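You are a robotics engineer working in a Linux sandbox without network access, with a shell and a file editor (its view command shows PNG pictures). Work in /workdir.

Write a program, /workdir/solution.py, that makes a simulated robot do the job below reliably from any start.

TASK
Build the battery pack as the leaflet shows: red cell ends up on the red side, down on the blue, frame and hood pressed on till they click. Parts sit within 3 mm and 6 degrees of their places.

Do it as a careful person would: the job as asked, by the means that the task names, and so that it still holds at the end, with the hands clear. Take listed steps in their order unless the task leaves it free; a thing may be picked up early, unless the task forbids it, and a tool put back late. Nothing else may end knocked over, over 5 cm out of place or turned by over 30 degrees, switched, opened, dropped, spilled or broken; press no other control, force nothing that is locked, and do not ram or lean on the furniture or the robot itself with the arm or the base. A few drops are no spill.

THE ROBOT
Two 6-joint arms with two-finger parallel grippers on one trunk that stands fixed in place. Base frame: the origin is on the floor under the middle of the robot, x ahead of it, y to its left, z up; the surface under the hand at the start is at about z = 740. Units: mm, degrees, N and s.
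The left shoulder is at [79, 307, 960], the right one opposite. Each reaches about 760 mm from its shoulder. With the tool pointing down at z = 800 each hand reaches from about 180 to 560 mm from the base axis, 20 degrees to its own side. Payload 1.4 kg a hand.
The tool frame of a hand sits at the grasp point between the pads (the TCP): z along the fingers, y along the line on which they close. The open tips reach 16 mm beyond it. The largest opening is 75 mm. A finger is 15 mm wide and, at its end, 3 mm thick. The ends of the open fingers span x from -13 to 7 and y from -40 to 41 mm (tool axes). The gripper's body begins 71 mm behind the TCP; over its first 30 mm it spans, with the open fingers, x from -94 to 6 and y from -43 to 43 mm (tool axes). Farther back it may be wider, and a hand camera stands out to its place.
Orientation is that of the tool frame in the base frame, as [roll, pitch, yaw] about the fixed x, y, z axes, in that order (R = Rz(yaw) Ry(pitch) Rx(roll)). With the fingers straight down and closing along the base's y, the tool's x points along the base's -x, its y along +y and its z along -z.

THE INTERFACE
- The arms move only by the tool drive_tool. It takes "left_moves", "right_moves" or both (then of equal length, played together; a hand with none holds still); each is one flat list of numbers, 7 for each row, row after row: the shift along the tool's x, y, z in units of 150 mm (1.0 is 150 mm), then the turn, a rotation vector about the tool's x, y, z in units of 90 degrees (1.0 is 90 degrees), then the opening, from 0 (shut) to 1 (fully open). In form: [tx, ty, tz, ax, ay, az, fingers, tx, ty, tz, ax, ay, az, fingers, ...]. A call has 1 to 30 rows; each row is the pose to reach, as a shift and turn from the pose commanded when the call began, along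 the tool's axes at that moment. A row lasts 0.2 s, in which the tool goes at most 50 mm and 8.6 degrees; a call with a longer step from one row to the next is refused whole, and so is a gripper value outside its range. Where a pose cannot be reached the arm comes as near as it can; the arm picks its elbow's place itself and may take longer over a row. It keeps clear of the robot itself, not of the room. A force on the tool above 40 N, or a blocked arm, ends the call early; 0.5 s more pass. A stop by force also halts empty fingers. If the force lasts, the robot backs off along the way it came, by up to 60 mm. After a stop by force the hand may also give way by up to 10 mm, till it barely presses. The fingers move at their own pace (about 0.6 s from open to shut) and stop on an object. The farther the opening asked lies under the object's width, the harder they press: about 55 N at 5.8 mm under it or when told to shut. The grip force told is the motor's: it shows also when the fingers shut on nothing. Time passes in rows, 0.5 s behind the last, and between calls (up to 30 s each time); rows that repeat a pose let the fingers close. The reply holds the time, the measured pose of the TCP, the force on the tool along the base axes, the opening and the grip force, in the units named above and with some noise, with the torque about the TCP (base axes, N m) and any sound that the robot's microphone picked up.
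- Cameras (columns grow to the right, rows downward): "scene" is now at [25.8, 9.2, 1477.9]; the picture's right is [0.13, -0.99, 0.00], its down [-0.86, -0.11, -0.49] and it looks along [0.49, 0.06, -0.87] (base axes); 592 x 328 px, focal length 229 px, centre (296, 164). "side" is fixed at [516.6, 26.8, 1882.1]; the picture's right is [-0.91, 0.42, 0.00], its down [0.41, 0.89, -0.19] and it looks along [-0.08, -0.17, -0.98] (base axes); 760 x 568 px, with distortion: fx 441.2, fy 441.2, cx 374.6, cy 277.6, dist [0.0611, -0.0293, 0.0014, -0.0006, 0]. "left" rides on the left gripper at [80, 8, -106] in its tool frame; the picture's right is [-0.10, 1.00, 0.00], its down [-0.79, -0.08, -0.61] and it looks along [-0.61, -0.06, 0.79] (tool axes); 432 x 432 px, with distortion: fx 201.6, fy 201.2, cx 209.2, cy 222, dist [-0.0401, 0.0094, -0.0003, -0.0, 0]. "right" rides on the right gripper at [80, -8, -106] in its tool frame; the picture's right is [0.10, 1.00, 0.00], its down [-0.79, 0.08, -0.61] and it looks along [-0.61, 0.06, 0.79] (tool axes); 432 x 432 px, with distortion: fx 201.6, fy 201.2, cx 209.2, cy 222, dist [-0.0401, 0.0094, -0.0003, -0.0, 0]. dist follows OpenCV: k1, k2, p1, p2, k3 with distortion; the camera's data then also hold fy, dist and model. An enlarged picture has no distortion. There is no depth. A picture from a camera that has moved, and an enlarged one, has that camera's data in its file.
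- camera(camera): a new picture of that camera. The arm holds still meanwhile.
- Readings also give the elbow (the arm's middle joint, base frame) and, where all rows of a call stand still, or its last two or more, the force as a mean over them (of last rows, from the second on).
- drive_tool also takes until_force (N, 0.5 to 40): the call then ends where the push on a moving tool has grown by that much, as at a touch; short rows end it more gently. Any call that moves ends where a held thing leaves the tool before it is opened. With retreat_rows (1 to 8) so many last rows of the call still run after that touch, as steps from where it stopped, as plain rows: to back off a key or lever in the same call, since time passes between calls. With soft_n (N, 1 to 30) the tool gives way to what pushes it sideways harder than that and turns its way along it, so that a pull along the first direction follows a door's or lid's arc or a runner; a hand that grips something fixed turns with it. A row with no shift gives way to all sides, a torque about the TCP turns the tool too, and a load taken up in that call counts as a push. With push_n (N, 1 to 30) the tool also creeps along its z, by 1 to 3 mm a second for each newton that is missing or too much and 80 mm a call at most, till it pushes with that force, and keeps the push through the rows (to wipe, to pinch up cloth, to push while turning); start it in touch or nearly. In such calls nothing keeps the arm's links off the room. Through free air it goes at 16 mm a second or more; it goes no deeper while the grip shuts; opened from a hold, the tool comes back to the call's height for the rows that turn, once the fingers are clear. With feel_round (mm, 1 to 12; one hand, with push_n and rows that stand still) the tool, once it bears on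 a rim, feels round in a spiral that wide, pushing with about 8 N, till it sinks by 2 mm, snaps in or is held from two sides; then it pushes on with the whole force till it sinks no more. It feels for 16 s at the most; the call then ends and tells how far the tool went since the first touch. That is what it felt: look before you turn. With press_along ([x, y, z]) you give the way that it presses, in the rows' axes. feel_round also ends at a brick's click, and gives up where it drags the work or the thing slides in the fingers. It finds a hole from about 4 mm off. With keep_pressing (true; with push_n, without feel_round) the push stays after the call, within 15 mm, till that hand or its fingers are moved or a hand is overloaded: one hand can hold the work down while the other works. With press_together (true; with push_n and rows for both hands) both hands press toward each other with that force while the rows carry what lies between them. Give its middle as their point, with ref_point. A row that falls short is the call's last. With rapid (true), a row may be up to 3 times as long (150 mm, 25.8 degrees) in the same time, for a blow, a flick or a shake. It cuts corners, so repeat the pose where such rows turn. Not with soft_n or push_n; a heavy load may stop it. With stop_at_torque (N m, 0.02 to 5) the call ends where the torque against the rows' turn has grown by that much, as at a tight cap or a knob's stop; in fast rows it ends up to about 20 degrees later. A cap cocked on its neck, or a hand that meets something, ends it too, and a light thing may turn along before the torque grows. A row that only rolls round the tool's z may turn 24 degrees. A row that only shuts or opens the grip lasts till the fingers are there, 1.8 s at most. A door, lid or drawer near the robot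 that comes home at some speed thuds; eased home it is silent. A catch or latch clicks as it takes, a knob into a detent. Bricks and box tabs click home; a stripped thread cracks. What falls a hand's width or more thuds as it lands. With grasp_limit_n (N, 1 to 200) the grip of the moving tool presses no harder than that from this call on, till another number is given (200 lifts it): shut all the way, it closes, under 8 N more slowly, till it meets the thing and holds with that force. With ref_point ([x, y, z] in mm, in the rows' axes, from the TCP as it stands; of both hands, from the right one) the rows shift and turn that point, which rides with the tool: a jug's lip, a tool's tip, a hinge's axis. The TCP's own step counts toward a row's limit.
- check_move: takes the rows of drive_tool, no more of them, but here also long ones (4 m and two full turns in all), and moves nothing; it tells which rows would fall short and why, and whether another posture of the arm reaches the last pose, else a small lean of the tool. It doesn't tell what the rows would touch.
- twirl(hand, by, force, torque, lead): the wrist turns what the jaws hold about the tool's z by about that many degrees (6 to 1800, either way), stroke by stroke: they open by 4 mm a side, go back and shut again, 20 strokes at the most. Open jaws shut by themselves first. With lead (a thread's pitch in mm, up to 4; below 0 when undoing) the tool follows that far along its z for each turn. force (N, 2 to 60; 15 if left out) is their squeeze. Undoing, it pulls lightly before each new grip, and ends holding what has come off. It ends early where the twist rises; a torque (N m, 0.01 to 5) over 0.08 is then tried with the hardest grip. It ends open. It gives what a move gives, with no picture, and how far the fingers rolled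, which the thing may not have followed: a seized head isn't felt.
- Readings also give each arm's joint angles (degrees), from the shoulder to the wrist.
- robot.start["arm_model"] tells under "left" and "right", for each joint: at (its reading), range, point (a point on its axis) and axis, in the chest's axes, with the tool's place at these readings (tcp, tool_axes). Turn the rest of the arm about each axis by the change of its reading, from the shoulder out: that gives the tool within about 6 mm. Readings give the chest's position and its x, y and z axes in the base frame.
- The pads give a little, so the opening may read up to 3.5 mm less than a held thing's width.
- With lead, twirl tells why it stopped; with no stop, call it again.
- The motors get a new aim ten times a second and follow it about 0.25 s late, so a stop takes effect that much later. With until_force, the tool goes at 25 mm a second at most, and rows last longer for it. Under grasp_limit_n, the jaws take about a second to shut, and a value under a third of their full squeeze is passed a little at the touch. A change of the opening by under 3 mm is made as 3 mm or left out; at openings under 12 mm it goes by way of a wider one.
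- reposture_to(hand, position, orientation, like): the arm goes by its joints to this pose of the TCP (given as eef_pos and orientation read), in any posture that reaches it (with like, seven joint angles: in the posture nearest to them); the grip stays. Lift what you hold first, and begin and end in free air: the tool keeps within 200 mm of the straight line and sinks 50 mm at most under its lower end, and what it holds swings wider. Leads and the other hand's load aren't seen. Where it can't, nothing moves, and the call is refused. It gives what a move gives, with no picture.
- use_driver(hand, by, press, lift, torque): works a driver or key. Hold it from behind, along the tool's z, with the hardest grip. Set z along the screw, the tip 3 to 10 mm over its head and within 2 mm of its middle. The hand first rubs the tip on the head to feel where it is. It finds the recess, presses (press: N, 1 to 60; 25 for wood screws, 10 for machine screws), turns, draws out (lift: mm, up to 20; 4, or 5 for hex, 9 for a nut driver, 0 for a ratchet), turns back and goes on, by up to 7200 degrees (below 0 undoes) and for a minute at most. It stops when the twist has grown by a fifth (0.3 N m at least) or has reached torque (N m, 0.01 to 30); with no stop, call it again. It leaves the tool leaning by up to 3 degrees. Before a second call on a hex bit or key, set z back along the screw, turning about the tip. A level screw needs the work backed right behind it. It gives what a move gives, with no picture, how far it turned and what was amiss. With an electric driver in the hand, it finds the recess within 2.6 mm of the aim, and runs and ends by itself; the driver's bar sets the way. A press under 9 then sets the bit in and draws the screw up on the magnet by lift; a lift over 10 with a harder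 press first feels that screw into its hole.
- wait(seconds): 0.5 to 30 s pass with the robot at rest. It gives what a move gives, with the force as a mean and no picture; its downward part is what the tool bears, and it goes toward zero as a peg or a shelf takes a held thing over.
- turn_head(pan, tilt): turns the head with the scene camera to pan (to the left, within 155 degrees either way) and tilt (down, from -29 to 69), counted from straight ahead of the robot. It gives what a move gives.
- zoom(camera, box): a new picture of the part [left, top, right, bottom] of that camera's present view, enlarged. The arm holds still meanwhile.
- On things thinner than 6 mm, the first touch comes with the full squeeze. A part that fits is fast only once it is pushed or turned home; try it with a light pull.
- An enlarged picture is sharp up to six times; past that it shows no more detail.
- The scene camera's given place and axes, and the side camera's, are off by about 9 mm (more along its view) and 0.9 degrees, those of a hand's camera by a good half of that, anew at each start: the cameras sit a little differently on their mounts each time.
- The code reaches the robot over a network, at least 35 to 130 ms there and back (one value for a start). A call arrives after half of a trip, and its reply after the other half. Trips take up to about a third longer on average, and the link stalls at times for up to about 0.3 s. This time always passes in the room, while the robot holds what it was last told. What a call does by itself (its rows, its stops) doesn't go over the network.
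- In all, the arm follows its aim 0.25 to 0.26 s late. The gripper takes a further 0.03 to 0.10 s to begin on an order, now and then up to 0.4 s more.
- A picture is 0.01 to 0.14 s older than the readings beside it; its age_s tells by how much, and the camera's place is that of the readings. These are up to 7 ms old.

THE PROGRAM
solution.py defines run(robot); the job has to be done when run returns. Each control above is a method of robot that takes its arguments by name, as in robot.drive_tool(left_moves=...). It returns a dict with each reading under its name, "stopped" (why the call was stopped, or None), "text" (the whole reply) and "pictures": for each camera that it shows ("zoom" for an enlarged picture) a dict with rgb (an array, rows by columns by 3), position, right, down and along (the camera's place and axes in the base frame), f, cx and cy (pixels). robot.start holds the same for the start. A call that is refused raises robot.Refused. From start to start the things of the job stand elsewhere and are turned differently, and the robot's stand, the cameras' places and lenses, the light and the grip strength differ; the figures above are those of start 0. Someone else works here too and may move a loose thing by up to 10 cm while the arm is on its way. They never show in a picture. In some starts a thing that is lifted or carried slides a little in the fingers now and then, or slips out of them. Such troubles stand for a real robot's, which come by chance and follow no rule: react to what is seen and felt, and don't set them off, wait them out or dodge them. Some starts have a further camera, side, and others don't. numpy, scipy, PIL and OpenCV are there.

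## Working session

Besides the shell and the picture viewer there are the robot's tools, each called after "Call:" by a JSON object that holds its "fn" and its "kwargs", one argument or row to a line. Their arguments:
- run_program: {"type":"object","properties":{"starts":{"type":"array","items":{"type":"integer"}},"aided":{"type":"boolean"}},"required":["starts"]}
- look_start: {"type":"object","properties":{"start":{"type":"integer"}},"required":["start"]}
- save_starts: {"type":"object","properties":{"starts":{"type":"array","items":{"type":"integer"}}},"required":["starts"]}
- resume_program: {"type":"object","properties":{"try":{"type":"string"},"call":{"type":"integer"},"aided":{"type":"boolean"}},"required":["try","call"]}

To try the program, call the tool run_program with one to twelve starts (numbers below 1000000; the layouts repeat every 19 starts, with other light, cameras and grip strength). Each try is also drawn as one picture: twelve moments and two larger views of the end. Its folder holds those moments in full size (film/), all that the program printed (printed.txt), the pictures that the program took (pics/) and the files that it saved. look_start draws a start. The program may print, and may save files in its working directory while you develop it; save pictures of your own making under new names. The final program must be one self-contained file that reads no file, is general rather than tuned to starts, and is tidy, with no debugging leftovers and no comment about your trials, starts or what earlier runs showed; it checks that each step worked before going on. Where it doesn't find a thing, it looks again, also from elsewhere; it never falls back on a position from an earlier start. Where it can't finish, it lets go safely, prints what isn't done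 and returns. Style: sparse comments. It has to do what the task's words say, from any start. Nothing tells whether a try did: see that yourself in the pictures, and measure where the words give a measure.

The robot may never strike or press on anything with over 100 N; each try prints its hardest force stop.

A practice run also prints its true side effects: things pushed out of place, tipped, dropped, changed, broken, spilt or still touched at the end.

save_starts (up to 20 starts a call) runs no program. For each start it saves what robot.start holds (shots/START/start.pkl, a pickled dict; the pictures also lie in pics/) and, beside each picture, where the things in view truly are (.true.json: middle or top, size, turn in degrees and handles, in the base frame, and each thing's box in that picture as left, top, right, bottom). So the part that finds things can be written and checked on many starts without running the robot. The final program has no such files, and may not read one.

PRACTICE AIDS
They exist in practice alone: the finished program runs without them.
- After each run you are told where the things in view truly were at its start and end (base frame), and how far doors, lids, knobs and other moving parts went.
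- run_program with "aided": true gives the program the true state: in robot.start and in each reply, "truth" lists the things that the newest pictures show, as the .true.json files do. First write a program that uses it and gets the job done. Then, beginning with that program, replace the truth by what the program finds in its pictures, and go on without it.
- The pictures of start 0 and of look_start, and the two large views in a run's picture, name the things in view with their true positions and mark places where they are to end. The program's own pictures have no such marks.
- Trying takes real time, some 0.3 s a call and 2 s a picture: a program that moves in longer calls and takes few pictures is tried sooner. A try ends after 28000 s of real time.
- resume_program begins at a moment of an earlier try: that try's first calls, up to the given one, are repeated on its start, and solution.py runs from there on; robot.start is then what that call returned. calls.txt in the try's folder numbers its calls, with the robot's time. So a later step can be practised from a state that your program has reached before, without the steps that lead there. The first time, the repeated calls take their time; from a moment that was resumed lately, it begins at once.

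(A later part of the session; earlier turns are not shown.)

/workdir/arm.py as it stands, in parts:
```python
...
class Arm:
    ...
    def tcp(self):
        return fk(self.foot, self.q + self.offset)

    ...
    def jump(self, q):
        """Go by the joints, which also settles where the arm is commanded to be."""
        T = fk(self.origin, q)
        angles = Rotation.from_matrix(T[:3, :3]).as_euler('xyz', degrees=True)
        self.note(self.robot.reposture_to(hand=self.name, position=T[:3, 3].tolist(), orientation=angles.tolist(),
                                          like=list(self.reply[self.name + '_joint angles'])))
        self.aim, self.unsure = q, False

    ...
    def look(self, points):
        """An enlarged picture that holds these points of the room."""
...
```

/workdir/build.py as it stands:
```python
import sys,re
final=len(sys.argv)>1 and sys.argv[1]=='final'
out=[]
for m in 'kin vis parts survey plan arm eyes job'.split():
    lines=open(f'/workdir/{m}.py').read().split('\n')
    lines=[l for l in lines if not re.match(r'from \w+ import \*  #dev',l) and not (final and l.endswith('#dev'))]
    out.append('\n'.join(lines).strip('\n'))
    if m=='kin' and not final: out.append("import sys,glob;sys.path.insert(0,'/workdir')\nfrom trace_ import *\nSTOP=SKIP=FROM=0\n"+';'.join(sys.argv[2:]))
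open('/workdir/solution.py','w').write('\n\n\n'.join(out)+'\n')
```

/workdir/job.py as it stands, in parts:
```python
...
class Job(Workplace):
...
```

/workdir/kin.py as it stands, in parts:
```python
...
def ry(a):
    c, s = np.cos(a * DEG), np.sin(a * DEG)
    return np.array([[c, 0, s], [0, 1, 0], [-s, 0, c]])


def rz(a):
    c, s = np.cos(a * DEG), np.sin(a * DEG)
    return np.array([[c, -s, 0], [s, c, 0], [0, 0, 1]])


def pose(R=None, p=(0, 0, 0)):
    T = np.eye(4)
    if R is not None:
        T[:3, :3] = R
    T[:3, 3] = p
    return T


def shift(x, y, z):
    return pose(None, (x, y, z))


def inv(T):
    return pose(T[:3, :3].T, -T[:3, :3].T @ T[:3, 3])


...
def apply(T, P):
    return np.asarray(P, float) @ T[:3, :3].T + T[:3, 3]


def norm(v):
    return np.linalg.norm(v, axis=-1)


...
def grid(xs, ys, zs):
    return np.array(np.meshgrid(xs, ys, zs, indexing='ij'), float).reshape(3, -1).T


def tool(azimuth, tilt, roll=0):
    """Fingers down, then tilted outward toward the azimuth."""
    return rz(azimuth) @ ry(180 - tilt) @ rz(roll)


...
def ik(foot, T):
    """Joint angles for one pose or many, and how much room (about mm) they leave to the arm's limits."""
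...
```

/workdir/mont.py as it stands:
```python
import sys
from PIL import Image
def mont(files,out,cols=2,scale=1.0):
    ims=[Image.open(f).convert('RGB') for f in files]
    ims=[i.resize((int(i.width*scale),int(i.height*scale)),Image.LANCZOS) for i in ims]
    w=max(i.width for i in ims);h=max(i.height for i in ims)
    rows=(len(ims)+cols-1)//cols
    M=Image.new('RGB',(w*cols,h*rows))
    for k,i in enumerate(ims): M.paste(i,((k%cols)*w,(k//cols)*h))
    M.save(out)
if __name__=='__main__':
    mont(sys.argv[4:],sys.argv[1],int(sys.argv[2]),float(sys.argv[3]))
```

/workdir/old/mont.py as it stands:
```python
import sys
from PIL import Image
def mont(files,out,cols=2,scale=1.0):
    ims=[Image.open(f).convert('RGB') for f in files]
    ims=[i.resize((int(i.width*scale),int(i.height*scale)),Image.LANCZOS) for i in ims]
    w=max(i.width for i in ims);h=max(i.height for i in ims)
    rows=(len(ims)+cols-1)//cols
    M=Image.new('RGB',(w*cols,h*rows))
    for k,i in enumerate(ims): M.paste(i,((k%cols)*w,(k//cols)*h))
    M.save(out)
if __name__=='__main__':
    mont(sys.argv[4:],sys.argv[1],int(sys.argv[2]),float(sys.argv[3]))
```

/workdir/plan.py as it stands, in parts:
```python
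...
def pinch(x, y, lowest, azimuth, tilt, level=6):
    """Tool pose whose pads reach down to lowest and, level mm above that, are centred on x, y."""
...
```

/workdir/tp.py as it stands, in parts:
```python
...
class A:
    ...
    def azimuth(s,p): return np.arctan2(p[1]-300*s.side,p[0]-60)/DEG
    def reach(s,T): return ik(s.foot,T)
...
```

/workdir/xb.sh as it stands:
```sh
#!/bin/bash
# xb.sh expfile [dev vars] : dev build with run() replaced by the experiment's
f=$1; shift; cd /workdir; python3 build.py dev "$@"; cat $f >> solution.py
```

View /tmp/a.jpg

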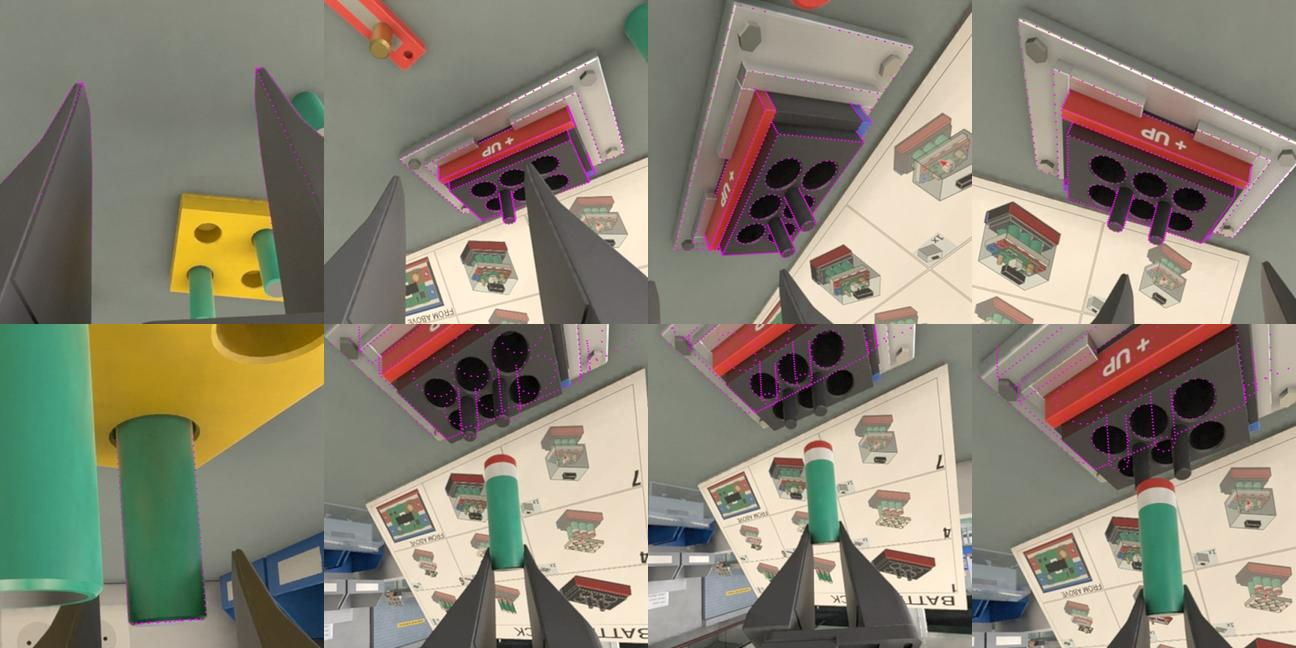

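```bash
cd /workdir && python3 - <<'E'
import glob,re,numpy as np,collections
np.set_printoptions(precision=2,suppress=True,linewidth=200)
S=collections.defaultdict(list)
for d in sorted(glob.glob('runs/02[57]*')):
    st='cal';holder=None
    for l in open(d+'/log.txt'):
        w=l.split()
        if l.startswith('TAKE'): st='take '+w[1];holder=w[2][0]
        elif l.startswith('  gripped'): st=st.replace('take','held')
        elif l.startswith(('INSERT','PRESS')): st=w[0]+' '+w[1]
        elif l.startswith('TROUBLE'): st='rec'
        elif l.startswith('  see'):
            m=np.array(re.findall(r'\[(.*?)\]',l)[0].split(),float)
            S[(st,w[3],'own' if w[2]==holder else 'other')].append((float(w[5]),*m))
for k in sorted(S):
    a=np.array(S[k])
    if len(a)>5 and k[0]!='rec': print('%-38s'%' '.join(k),'%4d'%len(a),'q',np.percentile(a[:,0],[2,10,50]),'tilt90',np.percentile(np.abs(a[:,4:6]),90,axis=0))
E
./lg 027_start6 "TAKE plus" | grep -B16 -A3 "shifted too far"; ./lg 027_start4 "INSERT blue" | grep -m1 -B12 "TROUBLE"
```

```text
INSERT blue base other                  127 q [0.65 0.68 0.71] tilt90 [0.14 0.25]
INSERT blue base own                     99 q [0.67 0.68 0.71] tilt90 [0.28 0.24]
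INSERT blue blue other                   99 q [0.68 0.71 0.76] tilt90 [0.69 7.04]
INSERT blue blue own                     99 q [0.66 0.69 0.74] tilt90 [0.23 1.12]
INSERT board base other                  80 q [0.7  0.72 0.74] tilt90 [0.13 0.2 ]
INSERT board base own                    58 q [0.67 0.7  0.75] tilt90 [0.26 0.54]
INSERT board board other                 58 q [0.61 0.63 0.7 ] tilt90 [0.75 0.83]
INSERT board board own                   58 q [0.65 0.67 0.71] tilt90 [0.32 1.23]
INSERT frame base other                 104 q [0.66 0.7  0.76] tilt90 [0.31 0.45]
INSERT frame base own                    74 q [0.69 0.71 0.74] tilt90 [0.24 0.53]
INSERT frame frame other                 74 q [0.56 0.59 0.66] tilt90 [0.56 2.17]
INSERT frame frame own                   74 q [0.53 0.56 0.68] tilt90 [0.34 1.72]
INSERT hood base other                   66 q [0.69 0.71 0.74] tilt90 [0.32 0.54]
INSERT hood hood other                   52 q [0.43 0.57 0.66] tilt90 [1.22 0.62]
INSERT hood hood own                     52 q [0.63 0.65 0.7 ] tilt90 [0.19 0.58]
INSERT minus base own                   364 q [0.66 0.7  0.73] tilt90 [0.38 0.46]
INSERT minus minus own                  319 q [0.69 0.72 0.77] tilt90 [0.36 1.54]
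INSERT plus base own                    366 q [0.68 0.7  0.73] tilt90 [0.29 0.46]
INSERT plus plus own                    321 q [0.69 0.74 0.79] tilt90 [0.33 1.26]
INSERT red base other                    78 q [0.68 0.7  0.74] tilt90 [0.15 0.21]
INSERT red base own                      56 q [0.6  0.67 0.72] tilt90 [0.5  0.39]
INSERT red red other                     56 q [0.67 0.7  0.76] tilt90 [0.7  0.71]
INSERT red red own                       56 q [0.68 0.7  0.74] tilt90 [0.2  0.72]
PRESS frame base other                   30 q [0.69 0.7  0.74] tilt90 [0.25 0.39]
PRESS frame base own                     59 q [0.69 0.7  0.74] tilt90 [0.25 0.63]
PRESS hood base other                    14 q [0.71 0.71 0.73] tilt90 [0.44 0.45]
PRESS hood base own                      15 q [0.57 0.68 0.8 ] tilt90 [1.07 1.35]
cal base other                           87 q [0.7  0.74 0.77] tilt90 [1.44 1.95]
held blue blue own                       30 q [0.71 0.73 0.76] tilt90 [0.49 0.76]
held board board own                     17 q [0.66 0.67 0.72] tilt90 [0.29 0.34]
held frame frame own                     15 q [0.65 0.67 0.72] tilt90 [0.48 0.22]
held hood hood own                       10 q [0.51 0.53 0.59] tilt90 [0.52 1.87]
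held minus minus own                     47 q [0.74 0.76 0.78] tilt90 [0.75 1.74]
held plus plus own                       47 q [0.69 0.74 0.78] tilt90 [0.88 1.89]
held red red own                         32 q [0.72 0.73 0.78] tilt90 [0.65 0.46]
take blue blue own                      112 q [0.71 0.72 0.76] tilt90 [0.49 0.77]
take board board own                     50 q [0.64 0.68 0.73] tilt90 [0.37 0.74]
take frame frame own                     69 q [0.67 0.68 0.74] tilt90 [0.47 0.22]
take hood hood own                      237 q [0.35 0.54 0.6 ] tilt90 [0.82 1.05]
take minus minus own                    211 q [0.74 0.75 0.79] tilt90 [0.97 1.78]
take plus plus own                      190 q [0.51 0.74 0.78] tilt90 [0.71 1.42]
take red red own                         84 q [0.72 0.73 0.76] tilt90 [0.52 0.86]
TAKE plus left final q [15.88 10.35 143.53 -13.83 -2.75 -3.08] cost 3.74 [406.0]
 see 144 l plus q 0.51 moved [-15.49 -0.37 2.03 0.84 0.83 -0. ]
 see 145 l plus q 0.49 moved [-0.13 0.24 -0.51 0.05 0.47 -0. ]
 servo [0.57 -0.39 1.74] 0.39
 see 146 l plus q 0.48 moved [1.02 -1.21 0.79 0.14 -0.09 -0. ]
 servo [2.54 -0.6 2.14] 0.53
 see 147 l plus q 0.50 moved [0.37 -0.22 0.16 0.1 -0.1 0. ]
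 servo [1.29 -0.2 2.44] 0.74
 see 148 l plus q 0.48 moved [-0.38 0.03 -0.15 -0.14 0.59 -0. ]
 servo [-0.75 0.36 -0.75] 0.68
 gripped 19.60 21
 see 149 l plus q 0.56 moved [1.94 -0.07 1.12 0.39 -3.19 0.08]
INSERT plus q [-20.81 53.76 58.56 31.47 0.27 -0.6 ] [426.7]
 see 150 l base q 0.70 moved [-4.69 -3.56 -2.86 -0.4 0.64 0.07]
 see 151 l plus q 0.53 moved [9.68 -0.82 -0.72 -1.09 -14.93 0.13]
 SLIP 231.76
TROUBLE the cell with its red end up has shifted too far in the fingers [433.6]
 see 152 l plus q 0.66 moved [-11.43 0.73 -2.03 0.83 14.33 -0.02]
 SLIP 49.59
 push 1 moved [-1.17 0.61 -1.6 ] clicks 0
 see 178 l blue q 0.79 moved [-0.65 2.01 -0.98 0.57 0.28 -0.48]
 servo [0.9 -0.65 3.58] 0.83
 see 179 r base q 0.70 moved [0.01 -0.18 -0.02 -0.07 0.05 0.01]
 see 180 r blue q 0.64 moved [-0.45 -0.38 0.01 -0.09 1.01 -0.04]
 see 181 l base q 0.73 moved [0. 0.86 0.73 0.05 -0.02 0.08]
 see 182 l blue q 0.80 moved [-0.73 1.9 -0.96 0.54 0.02 -0.31]
 servo [1.75 0.51 2.3 ] 0.81
 see 183 r base q 0.71 moved [-0.28 -0.44 -0.38 -0.06 0.08 -0.01]
 see 184 r blue q 0.67 moved [-0.72 -1.33 -0.04 -0.12 0.65 0.45]
 see 185 l base q 0.72 moved [-0. 0.7 0.69 0.03 -0.01 0.08]
 see 186 l blue q 0.76 moved [-1.09 1.97 -1.07 0.55 0.14 -0.46]
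 servo [-2.1 -1.13 -8.6 ] 1.22
TROUBLE something is in the way of the right hand [514.8]
```

```bash
cd /workdir && python3 mont.py /tmp/a.jpg 5 .5 runs/027_start6/s/{144,148,149,151,152}*.jpg runs/027_start4/s/{180,182,184,185,186}*.jpg; V="offset\|LAG\|  see" ./lg 027_start4 "INSERT blue" | grep -m1 -B22 "TROUBLE"
```

```text
INSERT blue q [25.95 66.57 41.1 24.15 -19.1 -16.81] [486.1]
 mv r dq [7.94 52.53 -100.99 -2.59 -70.87 -112.03] err [0.51 0.34 0.15 -0.2 -0.04 0.81] lag [0.33 0.51 -0.22 -0.05 0.14 0.69]
 mv l dq [-88.74 49.51 -6.98 -39.1 43.46 46.21] err [0.03 -0.24 -0.39 -0.7 0. 0.25] lag [-0.2 0.97 -0.06 0.03 0.36 0.14]
WATCH [-97.83 213.11 225.54 1. ] [-10.23 43.38 60.39 44.4 34.76 44.52]
 mv r dq [-0.43 1.01 -1.48 -0.83 -0.47 -0.35] err [0.04 0.04 0.84 -1.19 -0.37 -0.01] lag [0.07 0.71 -1.49 1. -0.3 0.24]
 servo [1.82 -3.9 2.61] 0.59
 mv r dq [0. -0.78 0.76 0. 1.32 0.09] err [-0.04 0.79 -0.99 0.56 -0.28 0.56] lag [0.14 -1.01 0.88 -0.29 0.4 0.7 ]
 servo [0.9 -0.65 3.58] 0.83
 mv r dq [0. -0.43 0.17 0. 0.14 -0.57] err [-0. -0.11 0.48 0. -0.12 -0.02] lag [0.14 -0.67 -0.3 0.27 0.32 0.26]
 servo [1.75 0.51 2.3 ] 0.81
 mv r dq [0. 0. -0.42 0. 0.08 -0.03] err [0.01 -0.09 -1.58 1.05 0.03 -0.13] lag [0.13 -0.58 0.68 -0.78 0.25 0.42]
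 servo [-2.1 -1.13 -8.6 ] 1.22
TROUBLE something is in the way of the right hand [514.8]
```

View /tmp/a.jpg

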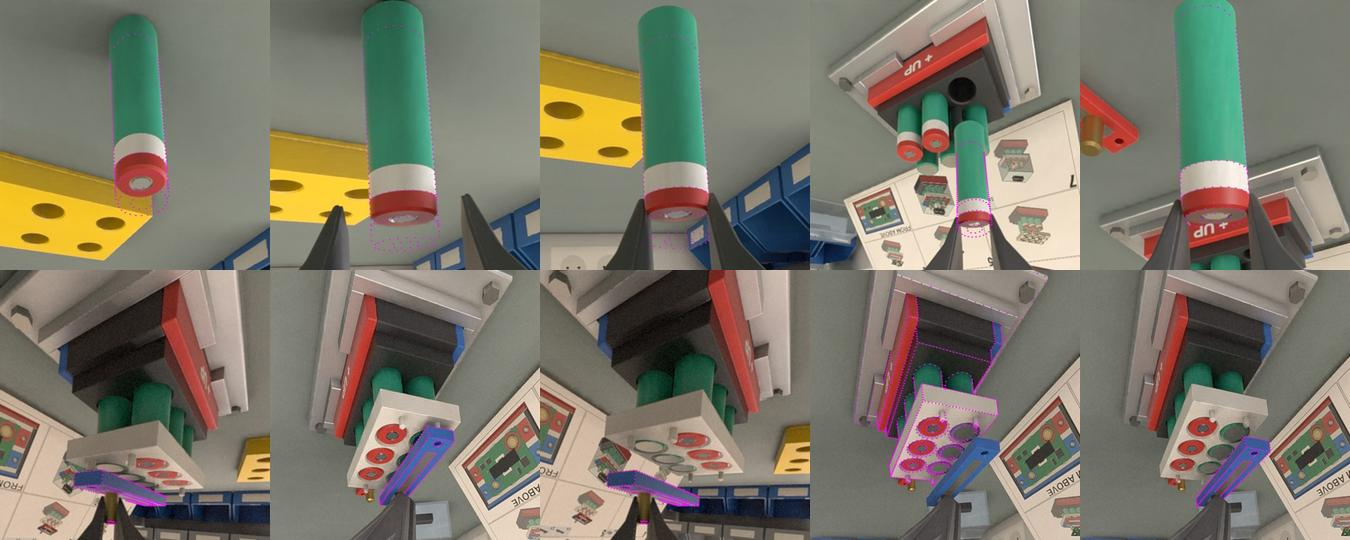

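```bash
cd /workdir && python3 - <<'E'
from plan import *
from dev import *
T=pose(rz(-89),(779,-210,740))
for foot,off in ((np.array([60,-300,960.]),np.zeros(6)),(np.array([40,-305,964.5]),np.array([.5,-.6,1.7,-6.5,.3,.3]))):
  for y,low in ((-42,1.5),(-44.5,2.5)):
    for t in (46,50,52,54,56,58,62):
        G=T@pinch(0,y,low,90,t,4 if low<2 else 3);r=[]
        for up in (0,20,45):
            q,room=ik(foot,shift(0,0,up)@G);r.append(room)
        print(y,t,np.array(r).round(1),q.round(),'cam z',(apply(G,(80,-8,-106))[2]-740).round(1))
E
grep "^survey" runs/027_start11/log.txt | tail -1
```

```text
-42 46 [1.9 1.7 0.3] [ 9. 83. 18. 33.  5.  5.] cam z 33.1
-42 50 [15.6 15.8 14.9] [ 9. 73. 41. 16.  6.  5.] cam z 23.3
-42 52 [21.9 22.4 21.8] [ 9. 71. 47. 10.  6.  5.] cam z 18.3
-42 54 [28.  28.7 28.4] [ 9. 69. 52.  5.  6.  5.] cam z 13.3
-42 56 [33.7 34.7 34.8] [ 9. 68. 56.  0.  7.  4.] cam z 8.3
-42 58 [39.1 40.4 40.7] [ 9. 67. 60. -4.  7.  4.] cam z 3.4
-42 62 [48.6 50.4 51.6] [  9.  66.  65. -13.   7.   4.] cam z -6.6
-44.5 46 [4.6 4.3 2.9] [ 9. 79. 26. 29.  5.  5.] cam z 34.1
-44.5 50 [18.4 18.5 17.6] [ 9. 72. 44. 15.  6.  5.] cam z 24.3
-44.5 52 [24.9 25.3 24.6] [ 9. 70. 49.  9.  6.  5.] cam z 19.3
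-44.5 54 [31.  31.7 31.4] [ 9. 68. 54.  4.  6.  5.] cam z 14.3
-44.5 56 [36.9 37.8 37.8] [ 9. 67. 58. -1.  7.  4.] cam z 9.3
-44.5 58 [42.3 43.6 43.9] [ 9. 66. 61. -5.  7.  4.] cam z 4.4
-44.5 62 [52.1 53.9 55. ] [  9.  65.  67. -14.   7.   4.] cam z -5.6
-42 46 [-18.6 -18.7 -19.8] [ 9. 86. 14. 34.  6.  5.] cam z 33.1
-42 50 [-5.1 -4.7 -5.4] [ 9. 87. 14. 29.  6.  5.] cam z 23.3
-42 52 [1.2 1.8 1.5] [ 9. 84. 22. 22.  6.  5.] cam z 18.3
-42 54 [7.2 8.1 8. ] [ 9. 79. 34. 14.  6.  5.] cam z 13.3
-42 56 [12.9 14.  14.3] [ 9. 76. 41.  7.  7.  5.] cam z 8.3
-42 58 [18.2 19.6 20.2] [ 9. 74. 46.  2.  7.  4.] cam z 3.4
-42 62 [27.6 29.6 30.9] [ 9. 72. 54. -7.  7.  4.] cam z -6.6
-44.5 46 [-16.  -16.1 -17.3] [ 9. 86. 14. 35.  6.  5.] cam z 34.1
-44.5 50 [-2.3 -2.  -2.6] [ 9. 87. 14. 29.  6.  5.] cam z 24.3
-44.5 52 [4.1 4.7 4.3] [ 9. 80. 29. 19.  6.  5.] cam z 19.3
-44.5 54 [10.3 11.1 11. ] [ 9. 77. 37. 12.  7.  5.] cam z 14.3
-44.5 56 [16.  17.1 17.3] [ 9. 75. 44.  6.  7.  5.] cam z 9.3
-44.5 58 [21.5 22.8 23.4] [ 9. 73. 48.  1.  7.  4.] cam z 4.4
-44.5 62 [31.1 33.1 34.4] [ 9. 71. 56. -9.  7.  4.] cam z -5.6
survey [('board', [494, -58], 0), ('holder', [482, 190], 0), ('red', [782, -207], 0), ('hood', [509, -410], 89)]
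```

```bash
cd /workdir && for s in 14 10; do V="offset\|LAG\| see" ./lg 027_start$s "TAKE hood" | grep -m1 -A9 "gripped"; echo; done;  V="offset\|LAG\| see" ./lg 027_start4 "TAKE hood" | grep -A9 "gripped 13.30" | head -12; awk '$2>760 && $2<800' runs/027_start14/calls.txt | tr '\n' ';'
```

```text
 gripped 13.30 10.60
 mv r dq [-0. -7.88 3.58 4.3 0. 0. ] err [-0.1 0.68 -0.15 0.2 -0.13 -0.09] lag [-0.03 -1.05 0.39 0.41 -0.03 -0.24]
 mv r dq [42.25 -5.41 12.76 -4.14 -34.94 -11.93] err [-0.09 0.06 -0.03 -0.43 0.26 -0.31] lag [0.19 0.87 -0.52 -0.22 -0.42 -0.02]
 mv r dq [0.09 6.84 -2.76 -3.68 -0.26 0.31] err [0.04 -0.78 -0.41 -3.16 -0.19 0.88] lag [0.09 1.69 -0.13 2.65 -0.05 -0.57]
 mv r dq [-0.04 2.31 -0.35 2.39 0.19 -0.88] err [0.08 -0.84 -0.75 -3.81 -0.28 1.18] lag [0.05 1.75 0.21 4.41 0.48 -1.42]
 down [-33.28 9.68 -3.73 -0.04 2.17 4.69] 13.30
 mv r dq [-1.31 -4.5 9.53 -4.92 -1.26 -0.37] err [0.06 0.72 -0.11 0.03 0.03 0. ] lag [-0.19 -1.08 0.35 -0.54 -0.27 -0.24]
 mv r dq [0. -5.9 2.3 3.6 -0. 0. ] err [0.02 0.41 -0.02 0.35 0.02 -0.14] lag [-0.15 -0.77 0.25 0.26 -0.26 -0.1 ]
TAKE hood left final q [-16.44 34.23 113.36 47.44 -8.03 27.49] cost 3.03 [795.3]
 mv r dq [-140.67 -65.76 -30.86 134.54 18.88 -83.89] err [-0.14 -0.05 -0.18 0.03 -0.18 -0.28] lag [0. -0.31 0.41 -0.55 0.38 0.05]

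 gripped 13.30 10.60
 mv r dq [0. -8.2 2.9 5.3 -0. 0. ] err [0.06 -0.22 0.43 0.02 0.04 0.02] lag [-0.13 -1.01 0.46 0.22 -0.54 -0.22]
 mv r dq [-45.35 -12.87 30.68 -5.82 -76.01 -33.22] err [0.1 -0.5 0.37 0.2 0.19 -0.04] lag [-0.34 -0.74 0.52 -0.66 -0.78 -0.16]
 mv r dq [-0.1 9.47 -2.62 -6.92 -0.19 0.04] err [-0.15 -0.34 -0.11 -0.18 -0.78 0.06] lag [-0.12 0.98 -0.17 -0.34 0.13 -0.26]
 mv r dq [0.15 2.28 -0.54 -1.1 0.78 -0.06] err [0.12 -0.6 -0.13 -1.66 -1.25 1.2 ] lag [0.05 1.24 -0.15 1.14 1.54 -1.38]
 down [-10.27 1.93 -0.36 -0.87 -0.46 1.87] 13.30
 mv r dq [-4.45 -3.74 4.64 2. -3.89 -3.62] err [0.09 -0.33 0.47 0.33 0.19 0.08] lag [-0.36 -0.76 0.31 -0.09 -0.84 -0.27]
 mv r dq [-0. -7.67 1.78 5.88 -0. -0. ] err [-0.14 -0.16 0.41 0.05 -0.13 -0.09] lag [-0.13 -0.93 0.37 0.2 -0.51 -0.1 ]
TAKE hood right final q [-20.45 52.25 72.78 54.39 0.81 54.55] cost 3.99 [934.6]
 mv r dq [34.83 -24.54 -24.27 92.47 55.59 -61.12] err [0.05 -0. 0.36 -0.18 -0.1 0.05] lag [0.13 0.64 0.42 -0.34 0.39 -0.24]

 gripped 13.30 10.60
 mv r dq [0. -8.32 3.07 5.25 0. 0. ] err [0.01 0.5 -0.19 -0.08 -0.16 -0.15] lag [0.06 -1.09 0.45 0.47 0.33 0.24]
 mv r dq [23.06 -12.97 32.32 -6.81 73.87 32.23] err [-0.16 0.06 -0.13 0.42 -0.42 -0.06] lag [0.32 -0.65 0.39 -0.87 0.59 0.16]
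 mv r dq [0.16 9.19 -2.41 -7.14 0.42 0.06] err [0.16 -0.48 -0.4 -1.47 1.7 -1.12] lag [0.05 1.19 -0.06 0.89 -1.4 1.23]
 mv r dq [-0.16 2.46 -0.31 0.2 -1.7 1.12] err [0.11 -0.83 -0.68 -1.65 2.34 -2.26] lag [-0.11 1.55 0.22 2.04 -2.43 2.38]
 down [-17.22 -2.31 0.41 1.31 0.65 -2.6 ] 13.20
 mv r dq [4.63 -3.66 4.5 2.37 4.02 3.93] err [-0.1 0.42 0.28 -0.07 -0.61 -0.17] lag [0.31 -1.02 0.03 0.46 0.91 0.28]
 mv r dq [-0. -7.83 2.09 5.74 -0. -0. ] err [0.01 0.24 0.3 0.26 -0.16 0.15] lag [0.19 -0.85 0.01 0.13 0.46 -0.03]
TAKE hood right final q [12.29 50.97 76.96 52.99 1.78 -62.69] cost 4.30 [1113.9]
 mv r dq [-31.91 -31.01 -21.45 94.84 -55.18 65.21] err [0.21 0.42 -0.22 -0.37 0.33 -0.12] lag [-0.22 0.3 -0.24 -0.21 -0.42 0.24]
416 761.4 s drive_tool;417 761.5 s zoom;418 763.1 s drive_tool;419 763.2 s zoom;420 764.9 s drive_tool;421 768.5 s drive_tool;422 775.2 s drive_tool;423 777.8 s drive_tool;424 781.0 s drive_tool;425 787.0 s drive_tool;426 788.5 s drive_tool;427 792.3 s drive_tool;428 795.3 s drive_tool;
```

```bash
cd /workdir && cat > x4.py <<'E'


def run(robot):
    robot.camera(camera='right')
    j=Job(robot);a,b=j.arms
    P=b.tcp[:3,3]+b.tcp[:3,2]*30;print(b.tcp.round(2),b.width)
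    for k in range(3000):
        rng=np.random.default_rng(k);az=a.azimuth(P)+rng.uniform(-60,60);R=tool(az+rng.uniform(-20,20),rng.uniform(30,70),rng.uniform(-30,30))
        cam=P-rz(az)@ry(rng.uniform(5,25))@(rng.uniform(200,330),0,0);T=pose(R,cam-R@a.mount[:3,3]);X=apply(inv(T@a.mount),P)
        if norm(X[:2])/X[2]<.6 and a.reach(T)[1]>10 and T[2,3]>870 and norm(T[:3,3]-P)>170 and cam[0]>260 and abs(b.tcp[:2,2]@(cam-P)[:2])/norm((cam-P)[:2])<.5: break
    else: return print('none')
    a.jump(ik(a.foot,T)[0]);robot.camera(camera='left');a.look(P+grid((-90,90),(-90,90),(-50,50)))
E
./xb.sh x4.py
```

```text
(no output)
```

Call:
{"fn": "resume_program", "kwargs": {
  "try": "027_start14",
  "call": 422
}}

```text
start 14: the program ran to its end; ended at 775 s after 3 calls; force stops 0; side effects: tp hood is still touched; picture: runs/030_start14/film.png
truly, at the start (base frame, mm): green pack cell middle [528.0, 654.0, 775.0], turned -154.0 degrees; green pack cell middle [516.0, 372.0, 775.0], turned 18.0 degrees; green pack cell middle [406.0, 261.0, 775.0], turned -151.0 degrees; green pack cell middle [428.0, 398.0, 779.0], turned -87.0 degrees; green pack cell middle [376.0, 446.0, 779.0], turned -87.0 degrees; green pack cell middle [423.0, 498.0, 779.0], turned -87.0 degrees; red bus bar middle [458.0, -92.0, 754.0], turned 68.0 degrees; blue bus bar middle [402.0, 161.0, 754.0], turned 95.0 degrees; green circuit board middle [499.0, 69.0, 749.0], turned -23.0 degrees; white spacer frame middle [538.0, -87.0, 749.0], turned -97.0 degrees; clear pack hood middle [739.0, -105.0, 773.0], turned -34.0 degrees; yellow cell holder middle [401.0, 447.0, 751.0], turned -87.0 degrees; thing middle [569.0, -345.0, 779.0], turned -90.0 degrees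; thing middle [677.0, -345.0, 779.0], turned -90.0 degrees
truly, at the end (base frame, mm): green pack cell middle [617.0, 286.0, 789.0], turned 167.0 degrees; green pack cell middle [617.0, 260.0, 789.0], turned 9.0 degrees; green pack cell middle [617.0, 234.0, 789.0], turned -151.0 degrees; green pack cell middle [642.0, 234.0, 789.0], turned -124.0 degrees; green pack cell middle [643.0, 286.0, 789.0], turned -106.0 degrees; green pack cell middle [643.0, 260.0, 789.0], turned -116.0 degrees; red bus bar middle [616.0, 260.0, 838.0], turned -90.0 degrees; blue bus bar middle [642.0, 261.0, 838.0], turned -90.0 degrees; green circuit board middle [630.0, 261.0, 842.0], turned -90.0 degrees; white spacer frame middle [629.0, 260.0, 822.0], turned -90.0 degrees; clear pack hood middle [371.0, 263.0, 809.0], turned 33.0 degrees; yellow cell holder middle [401.0, 447.0, 751.0], turned -87.0 degrees; pack base middle [629.0, 260.0, 781.0], turned -90.0 degrees
[[ -0.88   0.19   0.44 381.3 ]
 [  0.47   0.25   0.85 211.6 ]
 [  0.05   0.95  -0.31 831.3 ]
 [  0.     0.     0.     1.  ]] 13.3
none
```

```bash
cd /workdir && wc -l *.py
```

```text
   204 arm.py
    10 bd.py
     9 build.py
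    28 cal.py
    15 cal2.py
    14 cal3.py
     8 d.py
    29 dev.py
     7 ed.py
   260 eyes.py
    26 gd.py
    19 gd2.py
    27 gd3.py
     6 hl.py
    10 hl2.py
   334 job.py
   119 kin.py
    10 lay.py
    12 mont.py
   176 parts.py
     9 pl.py
   343 plan.py
    18 sm.py
  1865 solution.py
   171 survey.py
    15 tc.py
    18 th.py
    13 th2.py
    32 tp.py
    14 trace_.py
    11 ts.py
   243 vis.py
    14 x1.py
    26 x2.py
    22 x3.py
    12 x4.py
    19 x5.py
    14 xbegin.py
  4182 total
```

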